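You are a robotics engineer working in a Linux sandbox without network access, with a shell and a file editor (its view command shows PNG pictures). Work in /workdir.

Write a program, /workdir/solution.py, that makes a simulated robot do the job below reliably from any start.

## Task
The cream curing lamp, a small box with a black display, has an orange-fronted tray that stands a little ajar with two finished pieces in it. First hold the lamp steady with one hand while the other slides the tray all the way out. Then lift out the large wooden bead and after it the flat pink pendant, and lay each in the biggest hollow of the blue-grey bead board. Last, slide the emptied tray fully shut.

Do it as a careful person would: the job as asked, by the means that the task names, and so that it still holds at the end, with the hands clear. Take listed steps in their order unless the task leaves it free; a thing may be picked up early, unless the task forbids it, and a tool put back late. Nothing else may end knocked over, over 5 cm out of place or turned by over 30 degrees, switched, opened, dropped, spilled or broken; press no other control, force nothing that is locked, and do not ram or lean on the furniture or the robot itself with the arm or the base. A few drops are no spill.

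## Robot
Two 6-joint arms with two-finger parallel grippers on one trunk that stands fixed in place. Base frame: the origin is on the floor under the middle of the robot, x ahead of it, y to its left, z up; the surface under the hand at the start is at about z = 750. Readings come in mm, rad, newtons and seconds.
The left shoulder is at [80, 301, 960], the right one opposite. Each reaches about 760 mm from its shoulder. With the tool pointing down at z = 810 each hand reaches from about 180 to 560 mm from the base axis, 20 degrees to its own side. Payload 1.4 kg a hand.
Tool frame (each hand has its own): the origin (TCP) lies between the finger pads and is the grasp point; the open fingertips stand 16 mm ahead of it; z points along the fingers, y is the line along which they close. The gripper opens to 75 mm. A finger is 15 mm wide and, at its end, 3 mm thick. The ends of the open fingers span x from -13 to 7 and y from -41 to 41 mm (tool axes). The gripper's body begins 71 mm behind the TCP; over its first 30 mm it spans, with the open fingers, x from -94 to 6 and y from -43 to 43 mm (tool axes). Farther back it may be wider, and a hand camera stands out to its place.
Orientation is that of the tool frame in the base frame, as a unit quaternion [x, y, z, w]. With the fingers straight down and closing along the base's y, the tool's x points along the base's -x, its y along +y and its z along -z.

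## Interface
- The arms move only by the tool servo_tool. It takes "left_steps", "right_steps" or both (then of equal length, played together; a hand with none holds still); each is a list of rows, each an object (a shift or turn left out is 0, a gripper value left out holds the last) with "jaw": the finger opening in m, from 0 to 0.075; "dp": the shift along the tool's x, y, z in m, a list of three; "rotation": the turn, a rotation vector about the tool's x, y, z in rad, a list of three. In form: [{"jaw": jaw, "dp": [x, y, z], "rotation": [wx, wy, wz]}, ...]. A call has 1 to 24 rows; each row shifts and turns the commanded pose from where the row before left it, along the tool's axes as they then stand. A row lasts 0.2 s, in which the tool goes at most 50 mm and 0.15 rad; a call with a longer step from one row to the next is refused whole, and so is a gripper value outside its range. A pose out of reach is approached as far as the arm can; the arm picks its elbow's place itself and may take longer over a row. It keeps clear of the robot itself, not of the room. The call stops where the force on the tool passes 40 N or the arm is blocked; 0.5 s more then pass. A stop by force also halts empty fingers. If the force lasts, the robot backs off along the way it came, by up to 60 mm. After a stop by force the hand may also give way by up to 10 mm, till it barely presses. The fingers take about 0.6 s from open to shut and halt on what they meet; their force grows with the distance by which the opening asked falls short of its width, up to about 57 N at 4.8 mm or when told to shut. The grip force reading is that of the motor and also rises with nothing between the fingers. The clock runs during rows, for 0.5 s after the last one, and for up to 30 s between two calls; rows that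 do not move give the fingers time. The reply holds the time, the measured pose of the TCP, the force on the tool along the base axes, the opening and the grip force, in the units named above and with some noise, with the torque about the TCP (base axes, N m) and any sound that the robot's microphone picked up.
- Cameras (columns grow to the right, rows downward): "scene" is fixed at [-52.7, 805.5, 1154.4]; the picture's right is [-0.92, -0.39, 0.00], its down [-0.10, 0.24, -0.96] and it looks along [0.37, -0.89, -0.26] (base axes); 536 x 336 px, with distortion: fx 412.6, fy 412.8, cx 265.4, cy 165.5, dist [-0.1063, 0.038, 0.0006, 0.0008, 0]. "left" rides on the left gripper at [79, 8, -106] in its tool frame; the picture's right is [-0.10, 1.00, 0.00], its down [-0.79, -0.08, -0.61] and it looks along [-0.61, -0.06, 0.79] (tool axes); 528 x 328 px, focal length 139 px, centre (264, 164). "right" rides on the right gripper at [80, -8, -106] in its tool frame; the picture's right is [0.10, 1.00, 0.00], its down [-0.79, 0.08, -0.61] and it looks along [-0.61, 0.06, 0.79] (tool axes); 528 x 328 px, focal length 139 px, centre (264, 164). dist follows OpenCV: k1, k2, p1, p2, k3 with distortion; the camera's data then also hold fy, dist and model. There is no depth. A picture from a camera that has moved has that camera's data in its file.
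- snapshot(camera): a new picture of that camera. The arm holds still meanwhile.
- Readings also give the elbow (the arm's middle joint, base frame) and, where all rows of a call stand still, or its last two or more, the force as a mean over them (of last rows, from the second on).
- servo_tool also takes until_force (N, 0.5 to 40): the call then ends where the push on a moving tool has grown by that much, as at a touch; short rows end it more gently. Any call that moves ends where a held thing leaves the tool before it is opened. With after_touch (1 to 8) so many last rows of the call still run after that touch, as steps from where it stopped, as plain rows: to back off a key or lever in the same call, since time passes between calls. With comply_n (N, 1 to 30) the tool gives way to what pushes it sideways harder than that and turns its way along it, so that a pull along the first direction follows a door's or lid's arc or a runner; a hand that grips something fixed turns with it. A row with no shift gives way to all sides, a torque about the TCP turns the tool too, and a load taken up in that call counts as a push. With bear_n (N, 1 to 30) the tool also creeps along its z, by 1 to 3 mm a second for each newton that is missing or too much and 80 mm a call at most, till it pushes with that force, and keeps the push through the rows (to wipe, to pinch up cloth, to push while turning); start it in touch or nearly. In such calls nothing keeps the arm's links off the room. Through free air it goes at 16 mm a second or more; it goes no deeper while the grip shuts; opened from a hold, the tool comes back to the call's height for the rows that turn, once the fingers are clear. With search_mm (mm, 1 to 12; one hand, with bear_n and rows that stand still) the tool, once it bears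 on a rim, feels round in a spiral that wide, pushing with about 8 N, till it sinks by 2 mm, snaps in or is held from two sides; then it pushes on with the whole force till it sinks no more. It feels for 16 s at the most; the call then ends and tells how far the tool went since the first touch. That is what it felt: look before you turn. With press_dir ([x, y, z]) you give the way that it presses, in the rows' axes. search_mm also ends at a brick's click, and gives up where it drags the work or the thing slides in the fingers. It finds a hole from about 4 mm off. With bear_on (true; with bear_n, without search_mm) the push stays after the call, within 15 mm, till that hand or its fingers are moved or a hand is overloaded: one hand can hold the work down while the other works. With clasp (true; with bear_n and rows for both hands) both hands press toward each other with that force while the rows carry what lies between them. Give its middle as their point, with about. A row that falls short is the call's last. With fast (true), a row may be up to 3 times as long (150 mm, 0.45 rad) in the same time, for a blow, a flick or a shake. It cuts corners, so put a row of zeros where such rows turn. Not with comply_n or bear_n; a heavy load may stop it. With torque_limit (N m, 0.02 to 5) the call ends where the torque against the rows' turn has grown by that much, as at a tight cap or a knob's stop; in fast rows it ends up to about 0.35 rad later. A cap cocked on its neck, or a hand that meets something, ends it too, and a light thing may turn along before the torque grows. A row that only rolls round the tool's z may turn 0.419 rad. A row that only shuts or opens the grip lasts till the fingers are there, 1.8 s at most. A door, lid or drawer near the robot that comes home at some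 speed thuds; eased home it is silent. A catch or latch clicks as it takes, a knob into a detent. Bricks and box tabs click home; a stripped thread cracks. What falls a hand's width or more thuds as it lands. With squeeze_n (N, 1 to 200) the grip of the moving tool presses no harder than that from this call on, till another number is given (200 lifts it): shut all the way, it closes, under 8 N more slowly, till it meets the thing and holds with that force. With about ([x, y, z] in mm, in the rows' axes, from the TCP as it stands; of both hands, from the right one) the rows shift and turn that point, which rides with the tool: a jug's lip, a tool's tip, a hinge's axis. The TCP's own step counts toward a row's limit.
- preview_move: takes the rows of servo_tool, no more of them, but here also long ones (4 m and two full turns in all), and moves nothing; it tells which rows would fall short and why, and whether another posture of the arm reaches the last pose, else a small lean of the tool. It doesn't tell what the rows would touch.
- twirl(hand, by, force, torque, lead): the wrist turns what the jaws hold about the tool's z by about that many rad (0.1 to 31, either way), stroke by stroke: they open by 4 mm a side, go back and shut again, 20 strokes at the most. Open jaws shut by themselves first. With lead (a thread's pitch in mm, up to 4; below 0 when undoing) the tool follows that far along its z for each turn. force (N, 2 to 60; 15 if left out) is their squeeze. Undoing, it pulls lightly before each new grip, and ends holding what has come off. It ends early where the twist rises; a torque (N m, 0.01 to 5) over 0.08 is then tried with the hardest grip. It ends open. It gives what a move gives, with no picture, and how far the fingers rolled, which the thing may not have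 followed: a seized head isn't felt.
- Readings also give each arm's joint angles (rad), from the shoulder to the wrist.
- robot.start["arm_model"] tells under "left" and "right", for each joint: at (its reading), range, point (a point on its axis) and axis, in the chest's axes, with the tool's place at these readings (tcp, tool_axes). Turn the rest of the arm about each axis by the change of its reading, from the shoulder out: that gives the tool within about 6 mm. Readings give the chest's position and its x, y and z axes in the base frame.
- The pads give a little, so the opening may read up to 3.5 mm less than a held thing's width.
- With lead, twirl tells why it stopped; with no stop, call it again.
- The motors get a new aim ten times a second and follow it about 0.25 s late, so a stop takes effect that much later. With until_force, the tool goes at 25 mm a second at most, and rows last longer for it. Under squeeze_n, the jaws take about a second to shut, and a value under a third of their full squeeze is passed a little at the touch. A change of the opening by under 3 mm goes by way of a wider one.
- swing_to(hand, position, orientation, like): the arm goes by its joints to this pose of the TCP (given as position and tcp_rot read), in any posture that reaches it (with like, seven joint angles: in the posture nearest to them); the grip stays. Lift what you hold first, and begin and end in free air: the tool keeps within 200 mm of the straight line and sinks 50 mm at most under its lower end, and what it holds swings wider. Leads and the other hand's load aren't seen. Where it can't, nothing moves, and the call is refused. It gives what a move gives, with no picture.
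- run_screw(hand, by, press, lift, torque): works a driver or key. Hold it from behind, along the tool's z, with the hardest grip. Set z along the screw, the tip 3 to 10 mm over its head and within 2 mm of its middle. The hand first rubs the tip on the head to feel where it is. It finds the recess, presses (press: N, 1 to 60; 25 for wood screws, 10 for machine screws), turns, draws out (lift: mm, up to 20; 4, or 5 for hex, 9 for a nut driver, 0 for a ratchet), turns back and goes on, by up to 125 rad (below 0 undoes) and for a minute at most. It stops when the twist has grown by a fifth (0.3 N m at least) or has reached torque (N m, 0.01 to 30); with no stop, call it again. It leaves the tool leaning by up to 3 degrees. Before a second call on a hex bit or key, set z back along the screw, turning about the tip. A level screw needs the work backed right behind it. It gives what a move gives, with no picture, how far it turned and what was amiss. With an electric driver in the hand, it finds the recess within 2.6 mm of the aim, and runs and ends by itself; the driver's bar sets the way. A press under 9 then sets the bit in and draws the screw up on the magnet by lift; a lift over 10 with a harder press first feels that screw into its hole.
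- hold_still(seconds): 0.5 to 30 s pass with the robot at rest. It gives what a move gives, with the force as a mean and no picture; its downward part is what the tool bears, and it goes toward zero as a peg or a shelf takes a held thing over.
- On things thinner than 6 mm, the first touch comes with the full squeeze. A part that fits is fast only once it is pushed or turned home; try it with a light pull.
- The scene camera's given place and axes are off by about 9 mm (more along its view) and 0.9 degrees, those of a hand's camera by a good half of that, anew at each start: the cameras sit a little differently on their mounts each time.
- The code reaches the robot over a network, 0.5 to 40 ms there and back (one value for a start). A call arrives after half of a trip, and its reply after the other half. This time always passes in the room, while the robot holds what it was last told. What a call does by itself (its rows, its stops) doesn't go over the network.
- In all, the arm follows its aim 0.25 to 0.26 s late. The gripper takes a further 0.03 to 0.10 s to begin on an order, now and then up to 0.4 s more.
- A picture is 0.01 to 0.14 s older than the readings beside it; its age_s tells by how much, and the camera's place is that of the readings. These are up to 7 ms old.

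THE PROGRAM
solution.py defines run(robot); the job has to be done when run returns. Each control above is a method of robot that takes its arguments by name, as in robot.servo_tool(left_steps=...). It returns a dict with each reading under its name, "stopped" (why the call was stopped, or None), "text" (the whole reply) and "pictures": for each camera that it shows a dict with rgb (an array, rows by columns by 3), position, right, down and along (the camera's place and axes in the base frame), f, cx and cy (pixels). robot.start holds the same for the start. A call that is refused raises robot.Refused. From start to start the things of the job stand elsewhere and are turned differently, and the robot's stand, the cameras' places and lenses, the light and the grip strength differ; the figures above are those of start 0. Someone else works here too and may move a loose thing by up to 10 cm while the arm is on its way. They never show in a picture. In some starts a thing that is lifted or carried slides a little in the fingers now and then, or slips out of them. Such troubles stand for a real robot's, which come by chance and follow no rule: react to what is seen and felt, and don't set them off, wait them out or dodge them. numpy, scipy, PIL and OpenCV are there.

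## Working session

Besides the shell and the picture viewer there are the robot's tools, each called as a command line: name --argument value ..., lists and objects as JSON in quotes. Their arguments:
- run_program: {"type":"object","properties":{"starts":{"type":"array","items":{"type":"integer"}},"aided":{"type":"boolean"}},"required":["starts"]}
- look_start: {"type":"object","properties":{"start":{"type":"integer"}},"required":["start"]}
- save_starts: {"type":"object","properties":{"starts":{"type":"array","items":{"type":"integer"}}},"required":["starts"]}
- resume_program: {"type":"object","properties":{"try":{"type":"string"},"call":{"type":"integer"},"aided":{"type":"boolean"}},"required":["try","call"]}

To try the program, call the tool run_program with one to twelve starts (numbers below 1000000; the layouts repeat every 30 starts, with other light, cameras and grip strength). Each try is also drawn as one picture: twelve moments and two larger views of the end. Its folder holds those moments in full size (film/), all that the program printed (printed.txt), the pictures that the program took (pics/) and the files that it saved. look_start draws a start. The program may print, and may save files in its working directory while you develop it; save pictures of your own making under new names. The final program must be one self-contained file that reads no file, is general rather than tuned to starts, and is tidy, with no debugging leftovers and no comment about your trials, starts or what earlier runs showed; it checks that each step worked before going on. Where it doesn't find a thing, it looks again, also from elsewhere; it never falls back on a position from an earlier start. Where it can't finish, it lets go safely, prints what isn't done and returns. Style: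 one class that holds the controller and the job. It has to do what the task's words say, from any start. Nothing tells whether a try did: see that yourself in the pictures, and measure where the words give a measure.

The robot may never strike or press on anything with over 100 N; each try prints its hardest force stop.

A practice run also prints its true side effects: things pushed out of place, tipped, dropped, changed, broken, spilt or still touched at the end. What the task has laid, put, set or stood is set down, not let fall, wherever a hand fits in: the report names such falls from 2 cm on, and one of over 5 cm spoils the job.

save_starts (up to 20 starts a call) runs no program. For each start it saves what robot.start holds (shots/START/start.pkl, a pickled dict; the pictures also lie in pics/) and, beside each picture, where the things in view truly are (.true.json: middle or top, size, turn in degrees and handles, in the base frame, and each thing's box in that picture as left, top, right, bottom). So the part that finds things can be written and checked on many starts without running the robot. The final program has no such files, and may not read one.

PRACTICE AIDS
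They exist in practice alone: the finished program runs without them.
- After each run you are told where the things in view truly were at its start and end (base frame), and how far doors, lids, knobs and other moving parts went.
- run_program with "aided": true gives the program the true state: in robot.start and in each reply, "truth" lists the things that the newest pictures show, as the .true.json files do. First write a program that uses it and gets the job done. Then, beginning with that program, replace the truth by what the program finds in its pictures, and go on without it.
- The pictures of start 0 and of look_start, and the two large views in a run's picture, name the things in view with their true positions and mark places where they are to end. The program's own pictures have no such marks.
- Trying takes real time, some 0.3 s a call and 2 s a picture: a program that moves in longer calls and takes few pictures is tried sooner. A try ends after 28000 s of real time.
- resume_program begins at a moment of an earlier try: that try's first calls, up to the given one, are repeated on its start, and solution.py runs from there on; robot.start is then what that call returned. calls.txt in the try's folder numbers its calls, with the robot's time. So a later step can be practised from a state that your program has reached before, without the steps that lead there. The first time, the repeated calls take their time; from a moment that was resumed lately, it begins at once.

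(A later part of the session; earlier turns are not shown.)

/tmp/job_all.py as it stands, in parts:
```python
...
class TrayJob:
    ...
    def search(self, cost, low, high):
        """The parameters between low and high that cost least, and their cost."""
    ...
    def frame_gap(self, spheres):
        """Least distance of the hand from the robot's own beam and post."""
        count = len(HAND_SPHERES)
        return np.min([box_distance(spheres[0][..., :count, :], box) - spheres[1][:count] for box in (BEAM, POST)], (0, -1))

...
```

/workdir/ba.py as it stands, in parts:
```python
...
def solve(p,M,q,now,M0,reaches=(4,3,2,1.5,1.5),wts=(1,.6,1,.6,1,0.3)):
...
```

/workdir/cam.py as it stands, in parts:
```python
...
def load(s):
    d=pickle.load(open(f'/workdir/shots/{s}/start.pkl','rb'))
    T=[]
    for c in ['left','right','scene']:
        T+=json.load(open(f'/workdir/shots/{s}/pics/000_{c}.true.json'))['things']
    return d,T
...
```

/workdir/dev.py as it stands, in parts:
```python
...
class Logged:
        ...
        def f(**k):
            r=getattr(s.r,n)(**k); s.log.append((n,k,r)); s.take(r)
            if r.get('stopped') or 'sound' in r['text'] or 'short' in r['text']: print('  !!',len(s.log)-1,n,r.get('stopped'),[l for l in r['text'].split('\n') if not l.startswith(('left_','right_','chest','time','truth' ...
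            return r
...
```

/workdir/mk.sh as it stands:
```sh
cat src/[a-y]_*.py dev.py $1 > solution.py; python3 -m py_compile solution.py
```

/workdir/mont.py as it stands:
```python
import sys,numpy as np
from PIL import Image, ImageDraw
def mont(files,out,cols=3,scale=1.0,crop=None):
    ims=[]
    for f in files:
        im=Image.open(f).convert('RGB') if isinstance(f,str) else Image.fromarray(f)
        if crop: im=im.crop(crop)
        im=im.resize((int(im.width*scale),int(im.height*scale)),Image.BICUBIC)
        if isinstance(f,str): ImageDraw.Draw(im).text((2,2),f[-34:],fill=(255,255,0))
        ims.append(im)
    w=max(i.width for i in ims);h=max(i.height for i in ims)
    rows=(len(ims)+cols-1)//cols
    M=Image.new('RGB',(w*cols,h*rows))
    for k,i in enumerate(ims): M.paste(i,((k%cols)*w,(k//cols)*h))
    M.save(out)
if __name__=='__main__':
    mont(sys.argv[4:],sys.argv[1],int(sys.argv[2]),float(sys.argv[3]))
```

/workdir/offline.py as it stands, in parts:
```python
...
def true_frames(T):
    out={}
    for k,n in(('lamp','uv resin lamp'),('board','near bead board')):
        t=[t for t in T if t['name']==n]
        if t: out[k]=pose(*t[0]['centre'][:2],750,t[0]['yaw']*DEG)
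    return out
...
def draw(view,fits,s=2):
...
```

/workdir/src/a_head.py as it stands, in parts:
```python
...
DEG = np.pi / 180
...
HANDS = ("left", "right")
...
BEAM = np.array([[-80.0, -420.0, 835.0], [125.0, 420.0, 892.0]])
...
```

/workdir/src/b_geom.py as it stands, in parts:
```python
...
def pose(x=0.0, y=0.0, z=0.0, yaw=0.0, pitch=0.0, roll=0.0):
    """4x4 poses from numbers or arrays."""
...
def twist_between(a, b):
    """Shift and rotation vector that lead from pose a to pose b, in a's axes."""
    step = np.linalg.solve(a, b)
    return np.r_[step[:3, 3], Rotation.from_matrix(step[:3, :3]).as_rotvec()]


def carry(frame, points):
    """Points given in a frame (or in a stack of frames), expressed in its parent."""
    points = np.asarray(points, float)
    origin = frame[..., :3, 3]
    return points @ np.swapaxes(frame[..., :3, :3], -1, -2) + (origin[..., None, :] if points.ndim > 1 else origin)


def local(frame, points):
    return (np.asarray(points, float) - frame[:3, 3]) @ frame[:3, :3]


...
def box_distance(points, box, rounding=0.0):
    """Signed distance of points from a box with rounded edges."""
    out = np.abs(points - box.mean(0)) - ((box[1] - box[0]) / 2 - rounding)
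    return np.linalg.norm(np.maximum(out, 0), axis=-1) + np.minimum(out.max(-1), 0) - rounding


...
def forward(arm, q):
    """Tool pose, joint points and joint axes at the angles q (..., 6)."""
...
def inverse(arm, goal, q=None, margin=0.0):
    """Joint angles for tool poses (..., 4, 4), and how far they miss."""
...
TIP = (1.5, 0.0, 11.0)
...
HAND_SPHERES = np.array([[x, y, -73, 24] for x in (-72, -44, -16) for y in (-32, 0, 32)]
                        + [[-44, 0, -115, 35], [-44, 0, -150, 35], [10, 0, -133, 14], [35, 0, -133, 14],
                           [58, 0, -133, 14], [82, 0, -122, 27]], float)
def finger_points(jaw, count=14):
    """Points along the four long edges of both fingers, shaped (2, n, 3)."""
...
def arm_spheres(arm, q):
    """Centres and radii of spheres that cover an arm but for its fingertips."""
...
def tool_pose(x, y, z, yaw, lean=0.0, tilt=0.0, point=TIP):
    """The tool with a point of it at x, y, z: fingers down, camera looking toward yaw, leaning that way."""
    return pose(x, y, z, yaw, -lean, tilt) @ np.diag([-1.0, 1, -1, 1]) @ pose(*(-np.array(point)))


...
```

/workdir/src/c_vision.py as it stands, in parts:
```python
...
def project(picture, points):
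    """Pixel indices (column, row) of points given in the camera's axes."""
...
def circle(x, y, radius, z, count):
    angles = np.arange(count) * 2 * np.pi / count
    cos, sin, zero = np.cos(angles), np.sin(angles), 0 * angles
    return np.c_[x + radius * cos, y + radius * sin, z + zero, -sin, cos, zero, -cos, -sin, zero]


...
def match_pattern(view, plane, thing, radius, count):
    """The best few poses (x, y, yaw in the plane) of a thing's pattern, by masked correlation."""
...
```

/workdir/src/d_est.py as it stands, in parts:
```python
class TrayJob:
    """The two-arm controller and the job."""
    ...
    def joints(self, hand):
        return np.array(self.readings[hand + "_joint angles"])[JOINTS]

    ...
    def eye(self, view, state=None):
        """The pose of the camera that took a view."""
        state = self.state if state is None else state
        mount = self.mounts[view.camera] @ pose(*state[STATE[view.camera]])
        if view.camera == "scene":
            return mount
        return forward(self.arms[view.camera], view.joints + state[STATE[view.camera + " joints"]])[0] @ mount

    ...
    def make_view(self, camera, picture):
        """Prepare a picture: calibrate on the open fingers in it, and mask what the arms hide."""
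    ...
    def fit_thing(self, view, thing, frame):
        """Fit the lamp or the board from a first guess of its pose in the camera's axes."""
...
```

```bash
cd /workdir && cat > t6.py <<'E'
from offline import *
log=pickle.load(open('runs/009_start0/log.pkl','rb'))
J=TrayJob(SimpleNamespace(start=log[0][2]))
np.set_printoptions(precision=2)
for i,(n,k,r) in enumerate(log):
    if n=='state': J.state=r['state']
    if i<66: continue
    if 'left_position' in r:
        J.readings.update(r)
        q=J.joints('left'); c,rad=arm_spheres(J.arms['left'],q)
        g=box_distance(c,BEAM)-rad
        print(i,n,len(k.get('left_steps',[])),np.array(r['left_position']),q,'gap %.0f'%g[:len(HAND_SPHERES)].min(),g[:len(HAND_SPHERES)].argmin(),g[len(HAND_SPHERES):].round(),[l[:150] for l in r['text'].split('\n') if 'reach' in l or 'allow' in l])
print(J.arms['left'].limits, J.arms['left'].points,J.arms['left'].axes)
print(log[70][2]['text'])
E
OMP_NUM_THREADS=1 python3 t6.py
```

```text
66 servo_tool 0 [256.5 414.6 990.2] [-0.54 -0.16  1.92  1.22  1.55 -0.02] gap 182 14 [ 93. 158. 224. 277. 290. 294. 306. 319. 263. 291.] ["right joints allow a turn about the tool's z of: [2.094, -2.269]"]
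67 servo_tool 19 [214.  242.5 870.6] [ 0.46 -0.7   2.74  0.84  1.93  1.66] gap 31 8 [ 78. 129. 179. 217. 214. 200. 186. 167. 105. 131.] ["left joints allow a turn about the tool's z of: [1.222, -0.349]"]
70 servo_tool 5 [222.  247.7 853. ] [ 0.4  -0.64  2.79  0.71  1.92  1.59] gap 27 8 [ 81. 134. 187. 228. 217. 196. 175. 151.  92. 122.] ["left hand out of reach, approached as far as the arm can: row 3 (row 3: the arm would meet the robot's body; short by 9.0 mm and 0.0 rad)", "left joints allow a turn about the tool's z of: [1.222, -0.349]"]
71 servo_tool 3 [220.1 247.5 852.6] [ 0.4  -0.64  2.79  0.72  1.91  1.59] gap 25 8 [ 81. 134. 187. 228. 217. 196. 175. 150.  91. 121.] ["left joints allow a turn about the tool's z of: [1.222, -0.349]"]
72 servo_tool 3 [219.  248.9 852.7] [ 0.39 -0.65  2.79  0.73  1.91  1.59] gap 25 8 [ 81. 133. 186. 226. 216. 195. 175. 150.  91. 121.] ["left joints allow a turn about the tool's z of: [1.047, -0.349]"]
73 servo_tool 3 [219.  248.6 852. ] [ 0.4  -0.65  2.79  0.72  1.91  1.59] gap 25 8 [ 81. 133. 186. 227. 216. 196. 175. 150.  91. 121.] ["left joints allow a turn about the tool's z of: [1.222, -0.349]"]
74 servo_tool 3 [220.4 247.5 852.1] [ 0.4  -0.64  2.79  0.72  1.91  1.59] gap 26 8 [ 81. 134. 187. 228. 217. 196. 175. 150.  91. 121.] ["left joints allow a turn about the tool's z of: [1.222, -0.349]"]
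75 servo_tool 3 [219.1 249.1 850. ] [ 0.39 -0.65  2.8   0.71  1.91  1.58] gap 24 8 [ 81. 133. 186. 227. 216. 194. 173. 148.  89. 119.] ["left joints allow a turn about the tool's z of: [1.222, -0.349]"]
76 servo_tool 8 [230.8 254.7 825.4] [ 0.32 -0.52  2.87  0.49  1.89  1.51] gap 16 14 [ 85. 142. 200. 245. 223. 191. 159. 124.  71. 108.] ["left joints allow a turn about the tool's z of: [1.396, -0.524]"]
77 servo_tool 24 [329.8 229.3 825.6] [ 0.23 -0.02  2.54  0.3   1.78  1.44] gap 115 14 [ 94. 160. 226. 280. 249. 212. 185. 168. 145. 190.] ["left joints allow a turn about the tool's z of: [3.84, -0.524]"]
78 servo_tool 1 [334.7 227.  824.3] [ 0.22 -0.    2.53  0.29  1.77  1.44] gap 120 14 [ 94. 160. 226. 280. 249. 212. 186. 170. 148. 194.] ["left joints allow a turn about the tool's z of: [3.665, -0.524]"]
80 servo_tool 13 [338.4 225.3 823.9] [0.23 0.02 2.5  0.3  1.77 1.44] gap 125 14 [ 94. 160. 226. 280. 249. 213. 189. 174. 153. 199.] ["left joints allow a turn about the tool's z of: [3.665, -0.524]"]
84 servo_tool 6 [335.1 227.2 825.7] [ 0.22 -0.    2.52  0.29  1.76  1.44] gap 121 14 [ 94. 160. 226. 280. 249. 213. 187. 171. 149. 195.] ["left joints allow a turn about the tool's z of: [3.84, -0.524]"]
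86 servo_tool 15 [348.4 224.2 825.8] [0.23 0.04 2.48 0.28 1.77 1.44] gap 132 14 [ 94. 160. 226. 280. 249. 214. 192. 178. 159. 205.] ["left joints allow a turn about the tool's z of: [3.665, -0.524]"]
90 servo_tool 6 [336.6 223.6 826. ] [0.24 0.   2.51 0.3  1.77 1.45] gap 122 14 [ 94. 160. 226. 280. 249. 213. 188. 173. 150. 196.] ["left joints allow a turn about the tool's z of: [3.84, -0.524]"]
92 servo_tool 17 [352.4 221.8 823. ] [0.23 0.07 2.45 0.29 1.76 1.44] gap 138 14 [ 94. 160. 226. 279. 249. 215. 194. 182. 164. 210.] ["left joints allow a turn about the tool's z of: [3.665, -0.524]"]
96 servo_tool 7 [323.7 230.6 822.1] [ 0.22 -0.04  2.57  0.28  1.76  1.43] gap 109 14 [ 94. 160. 226. 280. 248. 209. 181. 162. 138. 184.] ["left joints allow a turn about the tool's z of: [3.84, -0.524]"]
97 servo_tool 4 [293.8 215.1 896. ] [ 0.32 -0.32  2.45  0.7   1.79  1.53] gap 113 8 [ 91. 153. 216. 267. 257. 237. 221. 212. 167. 205.] ["left joints allow a turn about the tool's z of: [3.84, -0.349]"]
98 servo_tool 8 [347.7 252.1 958.7] [-0.06 -0.01  1.95  1.16  1.44  1.78] gap 190 2 [ 94. 160. 226. 280. 282. 283. 296. 313. 263. 297.] ["left joints allow a turn about the tool's z of: [4.014, -0.175]"]
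[[-2.58 -1.54  0.03 -1.54  0.03 -2.06]
 [ 3.02  2.06  3.05  1.54  3.11  2.06]] [[  60.16  299.89  919.2 ]
 [  80.16  300.38  960.1 ]
 [  73.46  300.19 1224.  ]
 [ 325.56  307.33 1226.9 ]
 [ 365.66  308.43 1153.3 ]
 [ 326.46  307.53 1117.6 ]] [[ 0.    0.   -1.  ]
 [-0.03  1.    0.  ]
 [-0.03  1.    0.  ]
 [-0.03  1.    0.  ]
 [ 1.    0.03  0.01]
 [-0.01 -0.01  1.  ]]
time_s: 88.9
left_position: [222.0, 247.7, 853.0]
left_tcp_rot: [-0.568, 0.793, -0.024, 0.217]
left_contact_force: [-0.6, -1.0, 2.8]
left_torque: [0.04, 0.0, 0.03]
left_gripper_width: 0.0
left_grasp_force: 41.2
left_joint angles: [0.4, -0.641, 0.0, 2.787, 0.712, 1.915, 1.593]
left_elbow: [-67.1, 353.2, 1172.0]
left hand out of reach, approached as far as the arm can: row 3 (row 3: the arm would meet the robot's body; short by 9.0 mm and 0.0 rad)
right_position: [230.0, -414.0, 994.4]
right_tcp_rot: [0.314, 0.948, -0.012, 0.041]
right_contact_force: [2.7, -0.8, 0.3]
right_torque: [-0.04, 0.0, -0.04]
right_gripper_width: 75.0
right_grasp_force: 0.0
right_joint angles: [-0.599, -0.166, 0.0, 1.909, 1.314, 1.573, 0.042]
right_elbow: [41.2, -287.1, 1219.9]
left joints allow a turn about the tool's z of: [1.222, -0.349]
chest position: [0.1, -0.1, 960.1]
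chest axes: [[1.0, 0.0, 0.0], [0.0, 1.0, 0.0], [0.0, 0.0, 1.0]]
```

View /workdir/runs/009_start0/film.png

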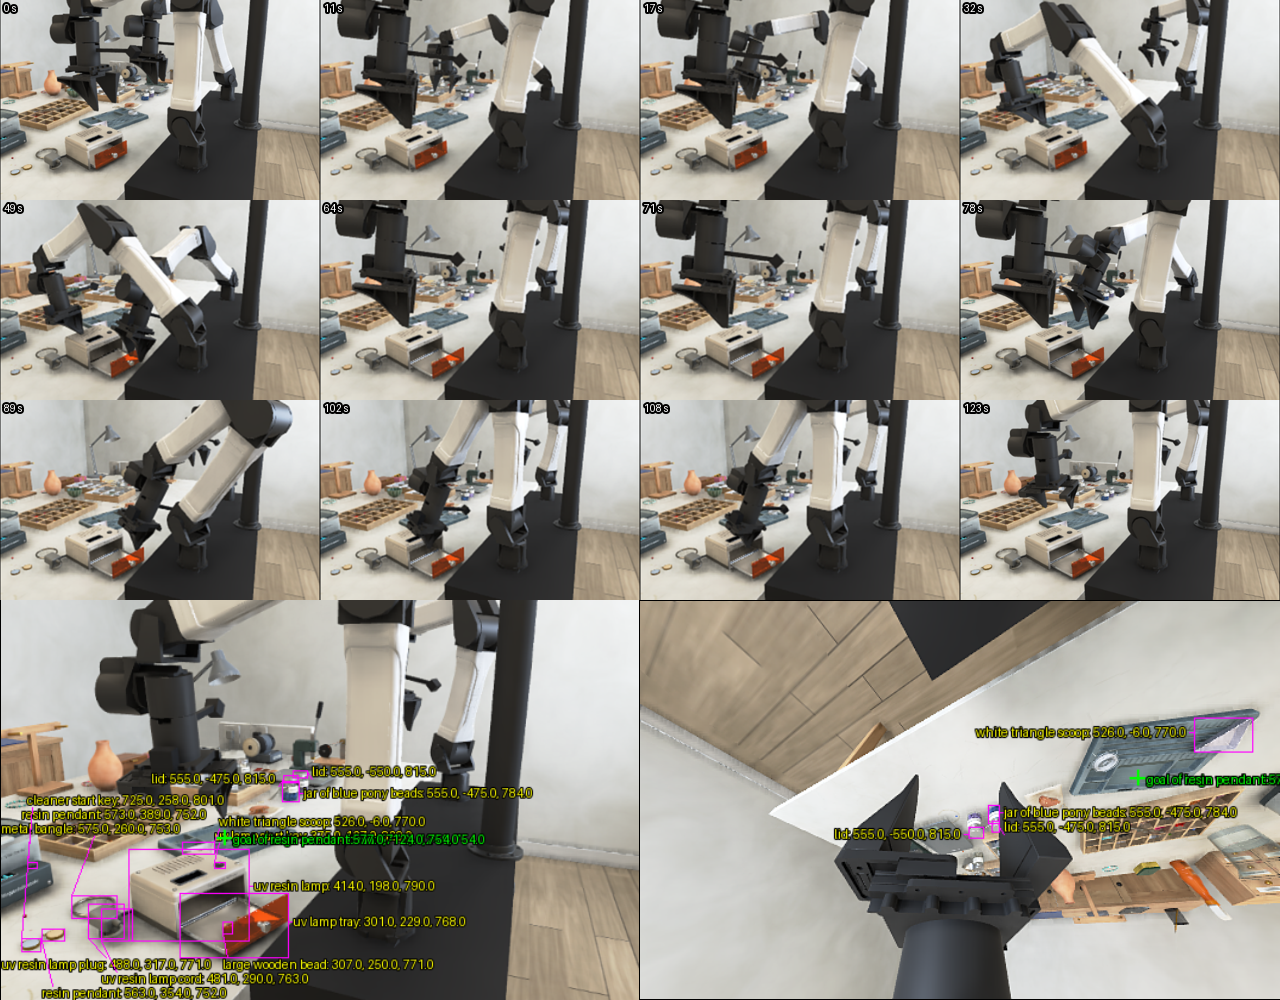

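```bash
cd /workdir && cat > m2.py <<'E'
def dev_main(J):
    rng=np.random.default_rng(1); out=[]
    R=J.robot.r
    for hand in HANDS:
        arm=J.arms[hand]; side=1 if hand=='left' else -1
        here=forward(arm,J.joints(hand))[0]
        n=0
        while n<(330 if hand=='left' else 120):
            g=tool_pose(rng.uniform(130,290),side*rng.uniform(-50,430),rng.uniform(760,870),rng.uniform(-np.pi,np.pi),rng.uniform(-.25,.55),rng.uniform(-.4,.4))
            q,short=inverse(arm,g,margin=.1)
            if short>.5: continue
            gap=J.frame_gap(arm_spheres(arm,q))
            if gap<-5 or gap>60: continue
            n+=1
            way=[forward(arm,J.joints(hand)+(q-J.joints(hand))*t)[0] for t in (.25,.5,.75,1)]
            way=[pose(x=110,z=110)@w if i else w for i,w in enumerate(way)]+[pose(x=110*t,z=110*t)@g for t in (.5,0)]
            rows=[];a=here
            for w in way:
                s=twist_between(a,w); rows.append({'dp':(s[:3]/1000).tolist(),'rotation':s[3:].tolist()}); a=w
            try: t=R.preview_move(**{hand+'_steps':rows})['text']
            except R.Refused as e: t='REF '+str(e)
            out.append((hand,g,q,gap,t))
            if n<3: print(gap,t)
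    pickle.dump(out,open('probe.pkl','wb'))
E
sh mk.sh m2.py
```

```text
(no output)
```

run_program --starts '[0]' --aided true

```text
start 0: the program ran to its end; ended at 17 s after 450 calls; force stops 0; side effects: none; picture: runs/010_start0/film.png
truly, at the start (base frame, mm): uv resin lamp middle [414.0, 198.0, 790.0], turned -105.0 degrees; uv lamp tray middle [374.0, 209.0, 768.0], slid to 20.0 (shut 0.0, open 95.0); large wooden bead middle [379.0, 230.0, 771.0], turned -106.0 degrees; near bead board big well top [577.0, -124.0, 754.0], turned -109.0 degrees; resin pendant middle [375.0, 193.0, 766.0], turned -106.0 degrees; uv lamp start key middle [375.0, 167.0, 829.0], slid to -0.0 (shut 0.0, open 2.0); uv resin lamp plug middle [488.0, 317.0, 771.0], turned -94.0 degrees; uv resin lamp cord middle [481.0, 290.0, 763.0]; white triangle scoop middle [526.0, -6.0, 770.0], turned 97.0 degrees; near bead board middle [535.0, -109.0, 757.0], turned -109.0 degrees; resin pendant middle [563.0, 354.0, 752.0], turned -60.0 degrees; clear elastic spool middle [485.0, -196.0, 770.0], turned -110.0 degrees; metal bangle middle [575.0, 260.0, 753.0], turned -90.0 degrees; resin pendant middle [573.0, 389.0, 752.0], turned -85.0 degrees
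truly, at the end (base frame, mm): uv resin lamp middle [414.0, 198.0, 790.0], turned -105.0 degrees; uv lamp tray middle [374.0, 209.0, 768.0], slid to 20.0 (shut 0.0, open 95.0); large wooden bead middle [379.0, 230.0, 771.0], turned -106.0 degrees; near bead board big well top [577.0, -124.0, 754.0], turned -109.0 degrees; resin pendant middle [375.0, 193.0, 766.0], turned -106.0 degrees; uv lamp start key middle [375.0, 167.0, 829.0], slid to -0.0 (shut 0.0, open 2.0); uv resin lamp plug middle [488.0, 317.0, 771.0], turned -94.0 degrees; uv resin lamp cord middle [481.0, 290.0, 763.0]; white triangle scoop middle [526.0, -6.0, 770.0], turned 97.0 degrees; near bead board middle [535.0, -109.0, 757.0], turned -109.0 degrees; resin pendant middle [563.0, 354.0, 752.0], turned -60.0 degrees; clear elastic spool middle [485.0, -196.0, 770.0], turned -110.0 degrees; metal bangle middle [575.0, 260.0, 753.0], turned -90.0 degrees; resin pendant middle [573.0, 389.0, 752.0], turned -85.0 degrees
truly, parts that move: uv lamp tray slides from 0 (shut) to 95 (open) mm: 20 at the start, 20 to 20 on the way, 20 at the end; uv lamp start key slides from 0 (shut) to 2 (open) mm: -0 at the start, -0 to -0 on the way, -0 at the end
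17.126886589435735 every row is in reach
49.32729498139419 left hand would fall short: row 2, 3, 4, 5, 6 (row 2: joint 4 at its end (1 is at the shoulder); short by 44.0 mm and 0.017 rad; no clear posture reaches the last pose from here; it does with the tool turned by [0.052, -0.506, -0.105] rad about the base axes)
39.83447182198836 right hand would fall short: row 6 (row 6: the arm would meet the robot's body; short by 11.0 mm and 0.0 rad; no clear posture reaches the last pose from here; it does with the tool turned by [-0.052, 0.244, 0.052] rad about the base axes)
25.99430245044202 right hand would fall short: row 2, 6 (row 2: joint 4 at its end (1 is at the shoulder); short by 30.0 mm and 0.035 rad; no clear posture reaches the last pose from here)
```

```bash
cd /workdir && cat > t7.py <<'E'
from offline import *
import re
from cam import load
P=pickle.load(open('runs/010_start0/probe.pkl','rb'))
d,T=load(0); J=TrayJob(SimpleNamespace(start=d))
from collections import Counter
rows=[]
for hand,g,q,gap,t in P:
    m=re.search(r'short: row ([\d, ]+) \(row (\d): ([^;]*); short by ([\d.]+)',t)
    if t.startswith('every'): k='ok'
    elif m and m.group(2) in '56' and 'body' in m.group(3): k='body'
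    elif m and '6' not in m.group(1): k='ok'
    else: k='other:'+(m.group(2)+m.group(3)[:20] if m else t[:30])
    rows.append((hand,g,q,gap,k,float(m.group(4)) if m else 0,t))
print(Counter(r[4] for r in rows))
for lo in range(-5,60,5):
    s=[r for r in rows if lo<=r[3]<lo+5]; print(lo,Counter(r[4][:4] for r in s))
pickle.dump(rows,open('/tmp/probe_rows.pkl','wb'))
for r in sorted([r for r in rows if r[4]=='body'],key=lambda r:-r[3])[:25]:
    c,rad=arm_spheres(J.arms[r[0]],r[2]); g=box_distance(c,BEAM)-rad
    print(r[0],carry(r[1],TIP).round(),'gap %.0f'%r[3],g[:15].argmin(),c[g[:15].argmin()].round(),'short',r[5],'tipgap %.0f'%box_distance(carry(r[1],finger_points(75).reshape(-1,3)),BEAM).min(),np.round(r[2],1))
E
OMP_NUM_THREADS=1 python3 t7.py
```

```text
Counter({'ok': 154, 'other:2joint 4 at its end (': 147, 'body': 92, 'other:3the arm would meet t': 30, 'other:4the arm would meet t': 25, 'other:5the arm would meet t': 1, 'other:4joint 6 at its end (': 1})
-5 Counter({'othe': 18, 'body': 13, 'ok': 5})
0 Counter({'othe': 19, 'body': 16, 'ok': 4})
5 Counter({'othe': 24, 'body': 16, 'ok': 3})
10 Counter({'othe': 23, 'body': 11, 'ok': 9})
15 Counter({'othe': 17, 'body': 8, 'ok': 7})
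20 Counter({'othe': 25, 'body': 13, 'ok': 11})
25 Counter({'othe': 14, 'ok': 11, 'body': 4})
30 Counter({'othe': 19, 'ok': 10, 'body': 6})
35 Counter({'ok': 17, 'othe': 10, 'body': 4})
40 Counter({'ok': 19, 'othe': 10, 'body': 1})
45 Counter({'ok': 19, 'othe': 10})
50 Counter({'ok': 24, 'othe': 6})
55 Counter({'ok': 15, 'othe': 9})
left [181. 295. 847.] gap 41 8 [184. 351. 919.] short 68.0 tipgap 39 [-0.3 -0.4  2.7  0.8  1.2 -0.3]
right [ 237. -223.  762.] gap 40 2 [ 189. -178.  857.] short 11.0 tipgap 32 [ 0.5  0.   2.7  0.3  1.4 -1.3]
left [224. 206. 764.] gap 40 0 [189. 170. 869.] short 8.0 tipgap 30 [ 0.4  0.1  2.7  0.4  1.2 -1.3]
right [ 236. -325.  788.] gap 39 0 [ 188. -391.  871.] short 6.0 tipgap 36 [-0.4 -0.2  2.8  0.4  1.6  1.3]
left [199. 314. 850.] gap 37 6 [176. 269. 927.] short 4.0 tipgap 19 [ 0.3 -0.4  2.6  0.8  1.7 -0.6]
left [195. 386. 822.] gap 35 14 [137. 324. 953.] short 10.0 tipgap 51 [-0.3 -0.   2.5  0.7  1.9  0.1]
left [204. 280. 855.] gap 34 14 [ 96. 334. 953.] short 28.0 tipgap 19 [ 0.3 -0.7  2.8  0.7  1.7 -0.3]
left [233. 405. 798.] gap 32 8 [179. 434. 866.] short 14.0 tipgap 34 [-1.   0.1  2.5  0.5  1.2  0.7]
left [221. 191. 760.] gap 32 0 [181. 136. 854.] short 28.0 tipgap 20 [ 0.7  0.3  2.5  0.5  1.4 -1.2]
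left [236. 300. 791.] gap 32 2 [181. 346. 883.] short 4.0 tipgap 19 [-0.3  0.   2.6  0.7  1.6  1.9]
left [186. 280. 865.] gap 31 6 [143. 266. 944.] short 14.0 tipgap 4 [ 0.3 -0.8  2.7  0.9  1.5 -0.9]
left [257. 395. 778.] gap 29 2 [177. 430. 855.] short 28.0 tipgap 21 [-0.8  0.2  2.6  0.5  1.5  1.7]
left [230. 283. 817.] gap 27 14 [155. 349. 937.] short 10.0 tipgap 30 [ 0.5 -0.4  2.8  0.4  1.8 -0.7]
right [ 162. -144.  844.] gap 26 8 [ 151. -136.  935.] short 20.0 tipgap 6 [ 0.8 -0.4  2.7  0.5  1.5  0.4]
left [162. 242. 857.] gap 25 14 [ 35. 222. 944.] short 61.0 tipgap 9 [ 0.8 -0.8  2.8  0.9  1.9  0.8]
left [201. 321. 865.] gap 25 8 [147. 341. 936.] short 7.0 tipgap 6 [-0.4 -1.   2.8  0.8  1.5  0.7]
left [181. 290. 860.] gap 24 6 [135. 290. 939.] short 31.0 tipgap -0 [ 0.2 -0.8  2.7  1.   1.4 -1.4]
right [ 218. -217.  869.] gap 24 14 [  90. -264.  943.] short 65.0 tipgap 67 [ 0.2 -0.7  2.8  0.6  1.3  0.2]
left [156. 265. 867.] gap 24 8 [102. 282. 940.] short 77.0 tipgap -17 [ 0.5 -1.2  2.8  1.2  1.9  1.6]
left [168. 256. 818.] gap 23 8 [172. 306. 895.] short 37.0 tipgap 15 [-0.  -0.3  2.7  0.7  1.4  0.4]
left [194. 345. 805.] gap 23 14 [124. 363. 942.] short 29.0 tipgap 15 [ 0.3 -0.2  2.8  0.5  1.9 -0.6]
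left [175. 231. 809.] gap 23 14 [ 96. 210. 942.] short 10.0 tipgap 32 [0.7 0.  2.5 0.7 1.8 0.5]
left [174. 263. 848.] gap 22 8 [151. 296. 930.] short 29.0 tipgap 0 [ 0.1 -0.6  2.7  0.9  1.6  0.9]
left [179. 172. 788.] gap 21 8 [170. 202. 875.] short 35.0 tipgap 10 [0.4 0.1 2.6 0.6 1.4 1.8]
left [167. 268. 772.] gap 21 14 [171. 349. 905.] short 46.0 tipgap 16 [ 0.2  0.3  2.5  0.7  1.4 -0.7]
```

```bash
cd /workdir && cat > t8.py <<'E'
from offline import *
from cam import load
from scipy.optimize import minimize
rows=pickle.load(open('/tmp/probe_rows.pkl','rb'))
d,T=load(0); J=TrayJob(SimpleNamespace(start=d))
R=[r for r in rows if r[4] in('ok','body')]
y=np.array([r[4]=='body' for r in R]); side=np.array([1 if r[0]=='left' else -1 for r in R])
C=np.array([arm_spheres(J.arms[r[0]],r[2])[0] for r in R]); rad=arm_spheres(J.arms['left'],R[0][2])[1]
Fp=np.array([carry(r[1],finger_points(75).reshape(-1,3)) for r in R])
def feats(p):
    B=BEAM.copy(); B[1,0]=p[0]; B[1,2]=p[1]; B[0,2]=p[5]
    g=box_distance(C,B)-rad
    ax=np.stack([60+0*side,300*side],-1)[:,None]
    t=np.hypot(np.linalg.norm(C[...,:2]-ax,axis=-1),np.maximum(C[...,2]-1000,0))-rad
    return np.stack([g[:,:9].min(1)-p[2],g[:,14]-p[3],box_distance(Fp,B).min(1)-p[4],t[:,:15].min(1)-p[6],g[:,-2:].min(1)-p[7]],1)
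def loss(p):
    m=feats(p).min(1); return np.logaddexp(0,np.where(y,m,-m)/3).sum()
best=None
for k in range(8):
    p0=np.array([125,892,30,20,10,835,70,20.])+np.random.default_rng(k).normal(size=8)*10
    r=minimize(loss,p0,method='Powell')
    m=feats(r.x).min(1)
    print(r.fun,r.x,'max m of body',np.sort(m[y])[-4:],'min m of ok',np.sort(m[~y])[:4],np.bincount(feats(r.x).argmin(1)[y]))
E
OMP_NUM_THREADS=1 python3 t8.py
```

```text
41.08870325161213 [104.5 858.5  64.1  23.6   2.8 841.8  41.7 -46.4] max m of body [ 5.9  9.2 10.5 12.3] min m of ok [-16.2  -9.8  -1.6  -0.6] [75  1  0 16]
41.08870260740713 [104.5 858.5  64.1  23.6 -85.6 841.8  41.7  15.6] max m of body [ 5.9  9.2 10.5 12.3] min m of ok [-16.2  -9.8  -1.6  -0.6] [75  1  0 16]
44.67661044143211 [123.1 845.8  51.  -66.3  23.1 850.8  49.4  27.7] max m of body [ 5.   7.6 10.5 15.5] min m of ok [-7.5 -6.1 -5.5 -5.4] [47  0 22 23]
23.12959053477242 [156.2 852.3  13.7 -10.7   4.7 821.8  42.3   5. ] max m of body [ 1.3  2.1  3.2 11.7] min m of ok [-0.7 -0.5 -0.3  0.5] [19  3 51 19]
42.485498644220385 [  98.9  854.6   70.6 -110.9   -6.4  842.4   41.7   21.5] max m of body [ 7.2  9.1 10.7 12.3] min m of ok [-18.9  -9.6  -1.4  -0.6] [76  0  0 16]
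41.08870971743379 [ 104.5  858.5   64.1   23.6 -212.3  841.8   41.7   12.2] max m of body [ 5.9  9.2 10.5 12.3] min m of ok [-16.2  -9.8  -1.6  -0.6] [75  1  0 16]
22.426400700946548 [149.9 841.   11.2  -1.4  15.1 817.4  38.1  24.1] max m of body [ 0.8  2.9  4.1 11.4] min m of ok [0.2 0.6 0.6 1.7] [ 7  3 67 15]
41.0895495110736 [104.3 858.4  64.3  23.8 -17.3 841.8  41.7  -5.8] max m of body [ 5.8  9.2 10.5 12.3] min m of ok [-16.4  -9.7  -1.6  -0.7] [75  1  0 16]
```

```bash
cd /workdir && cat runs/009_start27/printed.txt | cut -c1-200; cat > t9.py <<'E'
from offline import *
import itertools
log=pickle.load(open('runs/009_start27/log.pkl','rb'))
J=TrayJob(SimpleNamespace(start=log[0][2]))
ims=[]
B2=np.array([[-100,-361,800.],[152,361,852]])
F=pose(274,-350,750,np.pi)
for i,(n,k,r) in enumerate(log):
    if n=='state': J.state=r['state']; continue
    J.readings.update(r)
    for c,p in r.get('pictures',{}).items():
        v=J.make_view(c,p); im=p['rgb'].copy(); E=J.eye(v)
        for B,col in ((BEAM,(255,0,0)),(B2,(0,255,0))):
            for a in range(3):
                for u,w in np.ndindex(2,2):
                    e=B.copy(); e[:,(a+1)%3]=B[u,(a+1)%3]; e[:,(a+2)%3]=B[w,(a+2)%3]
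                    P=local(E,np.linspace(*e,60)); P=P[P[:,2]>20]
                    for x in project(p,P):
                        if abs(x).max()<3000: cv2.circle(im,(int(x[0]),int(x[1])),0,col,-1)
        ims.append(im)
mont(ims[:9],'/tmp/a.png',3)
E
OMP_NUM_THREADS=1 python3 t9.py
```

```text
[0 t0] see scene lamp OK 0.69/60/0.93/d0 trav 20.9 20.0
[1 t0] see right lamp OK 0.08/6/-0.33/d4 0.77/67/0.94/d3 trav 22.0 20.0
[2 t0] see left lamp OK 0.82/71/0.92/d1 trav 20.6 20.0
[3 t0] see scene board -- 0.61/14/0.00/d0 trav None 20.0
[4 t0] see right board -- 0.33/14/0.00/d0 trav None 20.0
[5 t0] see left board -- 0.14/7/0.10/d0 trav None 20.0
[11 t9] see right board -- 0.27/19/-0.02/d0 trav None 20.0
[14 t12] see right board -- 0.63/13/0.00/d0 trav None 20.0
[18 t17] see left board -- 0.23/18/0.16/d0 trav None 20.0
[22 t24] see right board -- 0.18/19/-0.11/d0 trav None 20.0
[26 t30] see left board -- 0.75/10/0.00/d0 trav None 20.0
[30 t36] see right board -- 0.39/40/0.11/d0 trav None 20.0
[34 t42] see left board -- 0.21/10/0.00/d0 trav None 20.0
[37 t45] see left board -- 0.69/29/0.13/d0 trav None 20.0
Traceback (most recent call last):
  File "solution.py", line 1058, in run
    try: dev_main(J)
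         ~~~~~~~~^^^
  File "solution.py", line 1062, in dev_main
    J.find_things(); J.say('lamp',J.state[30:33],J.state[33:36]/DEG,'board',J.state[36:39],J.state[39:]/DEG)
    ~~~~~~~~~~~~~^^
  File "solution.py", line 850, in find_things
    self.survey("board")
    ~~~~~~~~~~~^^^^^^^^^
  File "solution.py", line 843, in survey
    raise RuntimeError(f"the {thing} was not found")
RuntimeError: the board was not found
```

View /tmp/a.png

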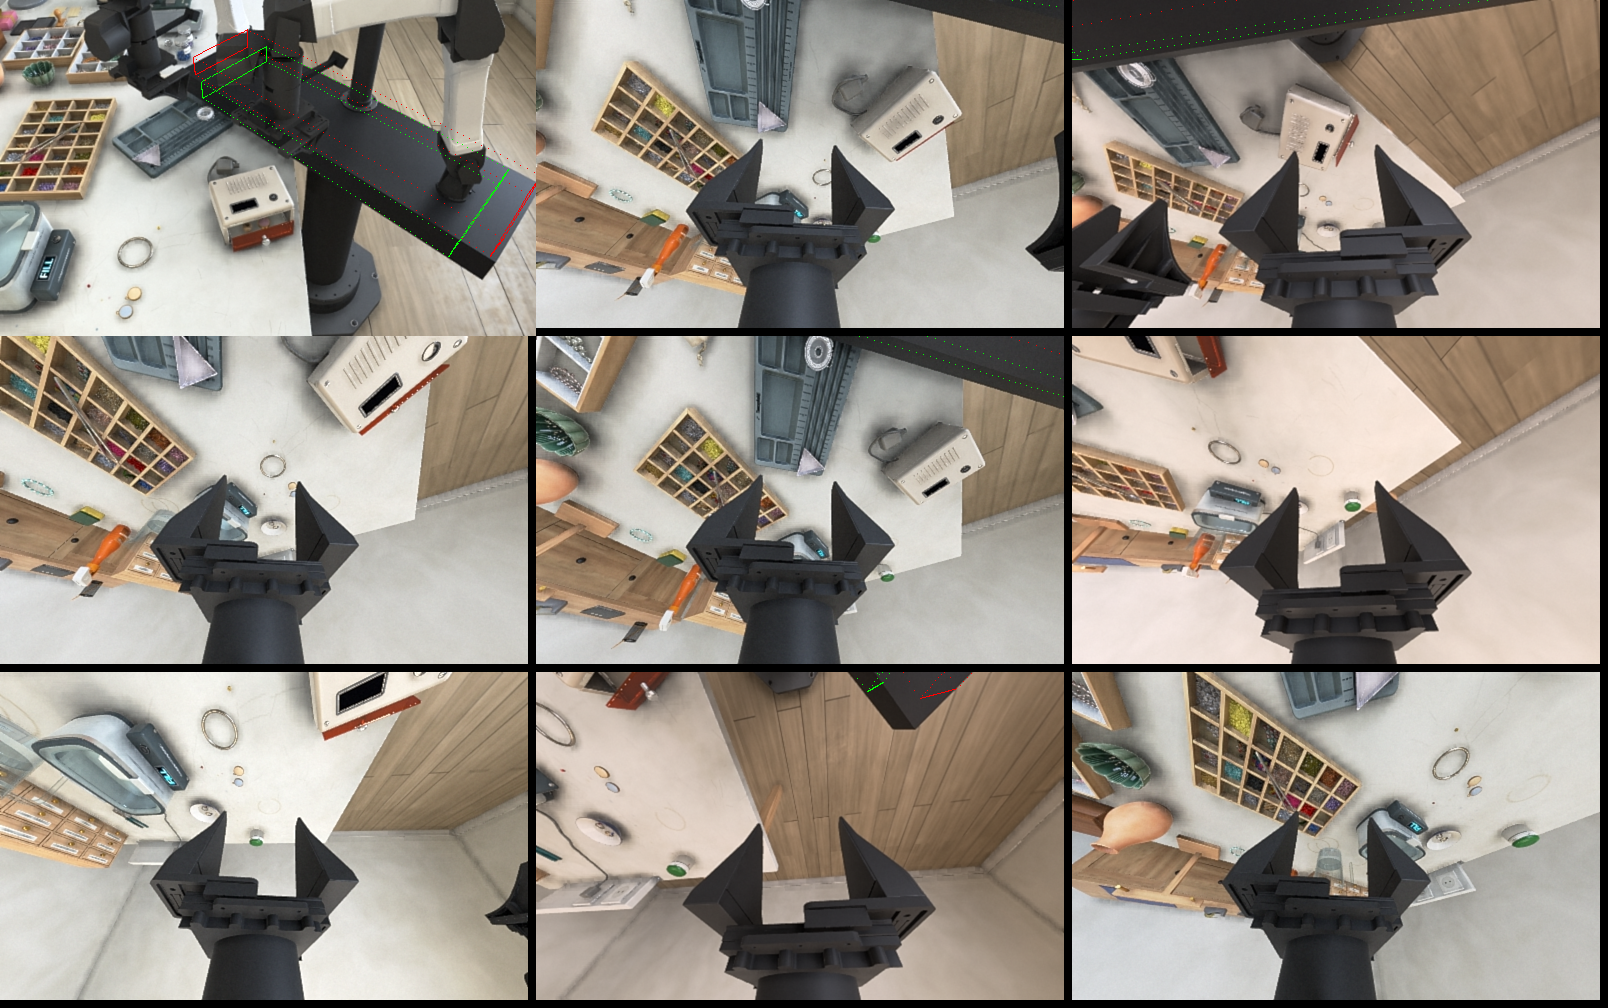

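```bash
cd /workdir && cat > t10.py <<'E'
from offline import *
from scipy.optimize import least_squares
log=pickle.load(open('runs/009_start27/log.pkl','rb'))
J=TrayJob(SimpleNamespace(start=log[0][2]))
V=[]
F=pose(274,-350,750,np.pi)
T=log[0][2]['truth']; print([ (t['centre'],t.get('yaw')) for t in T if 'board' in t['name']])
F=true_frames(T)['board']
for i,(n,k,r) in enumerate(log):
    if n=='state': J.state=r['state']; continue
    J.readings.update(r)
    for c,p in r.get('pictures',{}).items():
        v=J.make_view(c,p); V.append((v,J.eye(v)))
ims=[]
for k in (0,1,2,4):
    v,E=V[k]; f=J.fit_thing(v,'board',np.linalg.solve(E,F)); print(k,f.quality,f.support,f.likeness,(E@f.frame)[:3,3])
    plane=np.linalg.solve(E,pose(430,0,765))
    for m in match_pattern(v,plane,'board',480.,4): print('   ',m[:2,3]+[430,0],np.arctan2(m[1,0],m[0,0])/DEG)
    ims.append(draw(v,[('board',f)],1.5))
mont(ims,'/tmp/a.png',2)
E
OMP_NUM_THREADS=1 python3 t10.py
```

```text
Traceback (most recent call last):
  File "/workdir/t10.py", line 7, in <module>
    T=log[0][2]['truth']; print([ (t['centre'],t.get('yaw')) for t in T if 'board' in t['name']])
                                   ~^^^^^^^^^^
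KeyError: 'centre'
```

View /tmp/a.png

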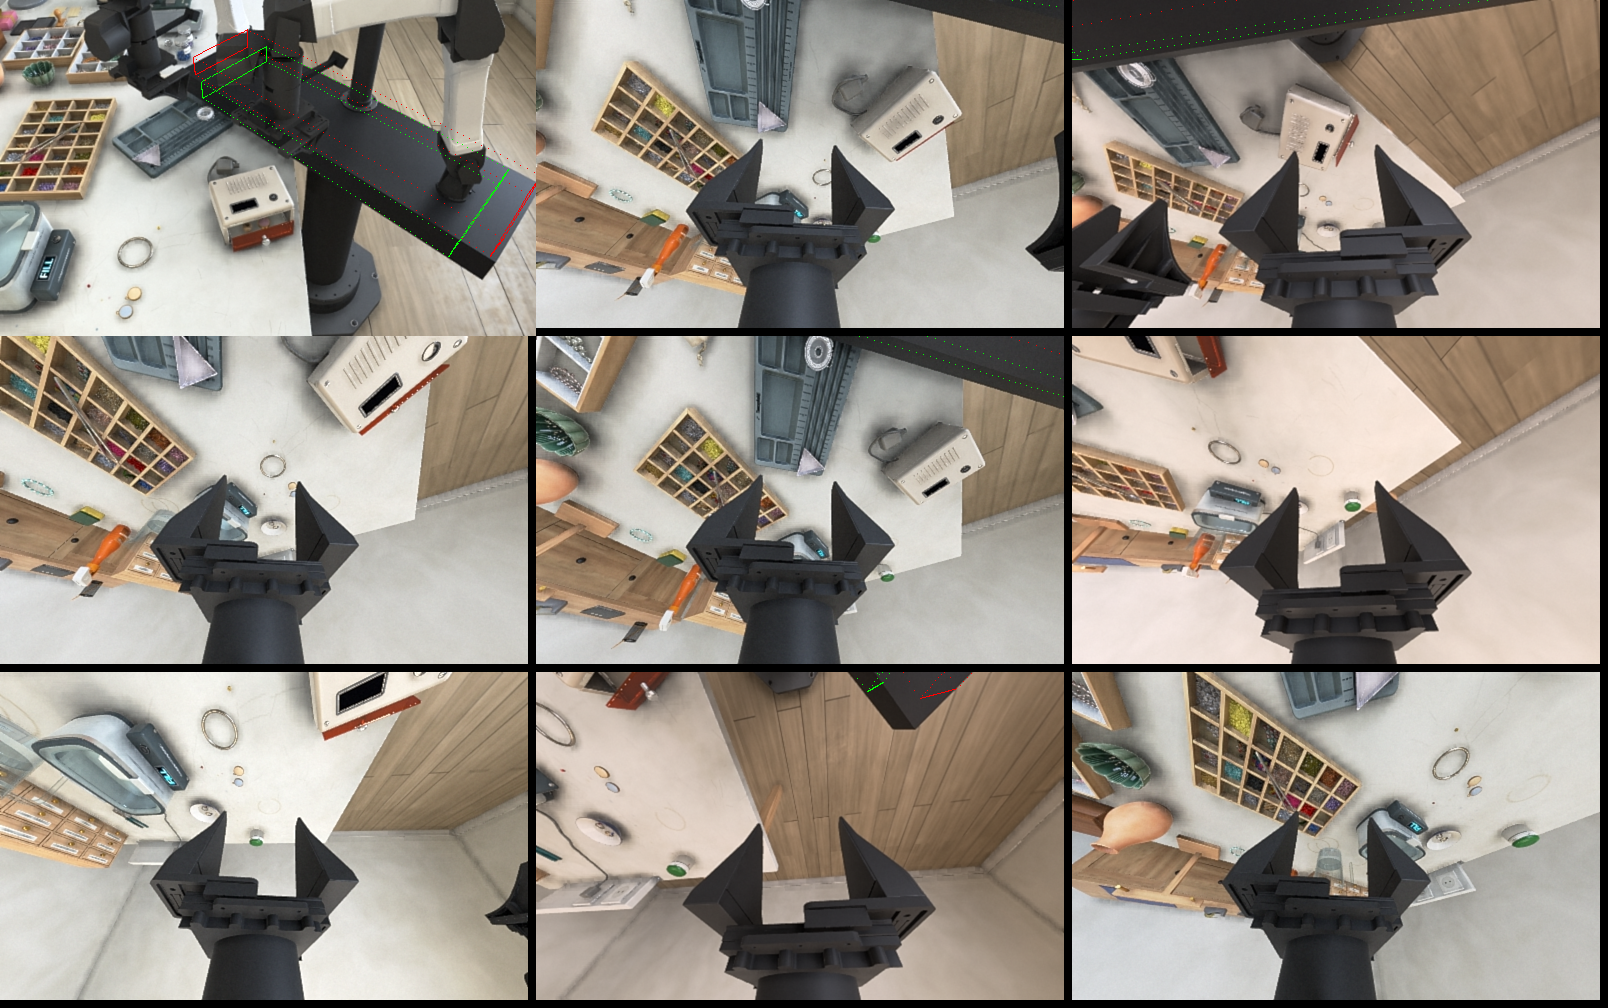

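```bash
cd /workdir && sed -i "s/print(\[ (t\['centre'\],t.get('yaw')) for t in T if 'board' in t\['name'\]\])/print([t for t in T if 'board' in t['name']])/" t10.py && OMP_NUM_THREADS=1 python3 t10.py
```

```text
[{'name': 'near bead board big well', 'top': [274.0, -395.0, 754.0], 'size': [109.0, 62.0], 'yaw': -180.0}, {'name': 'near bead board', 'centre': [274.0, -350.0, 757.0], 'size': [270.0, 187.0, 15.0], 'yaw': -180.0, 'tilt': 0, 'foot_top_z': [750.0, 765.0]}]
0 0.7754010695187166 72.5 0.48619202 [ 270.4 -351.6  753.4]
    [ 40. 306.] 89.99999999999999
    [ 40. 306.] -90.00000000000001
    [ -2. 348.] 180.0
    [ -2. 348.] 0.0
1 0.4878048780487805 40.0 0.49888974 [ 266.3 -340.4  745. ]
    [784. 120.] 6.000000000000001
    [784. 120.] -174.0
    [ 268. -330.] 174.0
    [ 268. -330.] -5.999999999999998
2 0.6745283018867925 71.5 0.48852718 [ 276.1 -344.2  747. ]
    [ 892. -474.] -5.999999999999998
    [ 892. -474.] 174.0
    [ 790. -438.] -30.00000000000003
    [ 790. -438.] 150.0
4 0.9395604395604396 85.5 0.5606147 [ 272.1 -351.2  748.5]
    [70. 42.] 89.99999999999999
    [730.  30.] 12.0
    [730.  30.] -168.0
    [70. 42.] -90.00000000000001
```

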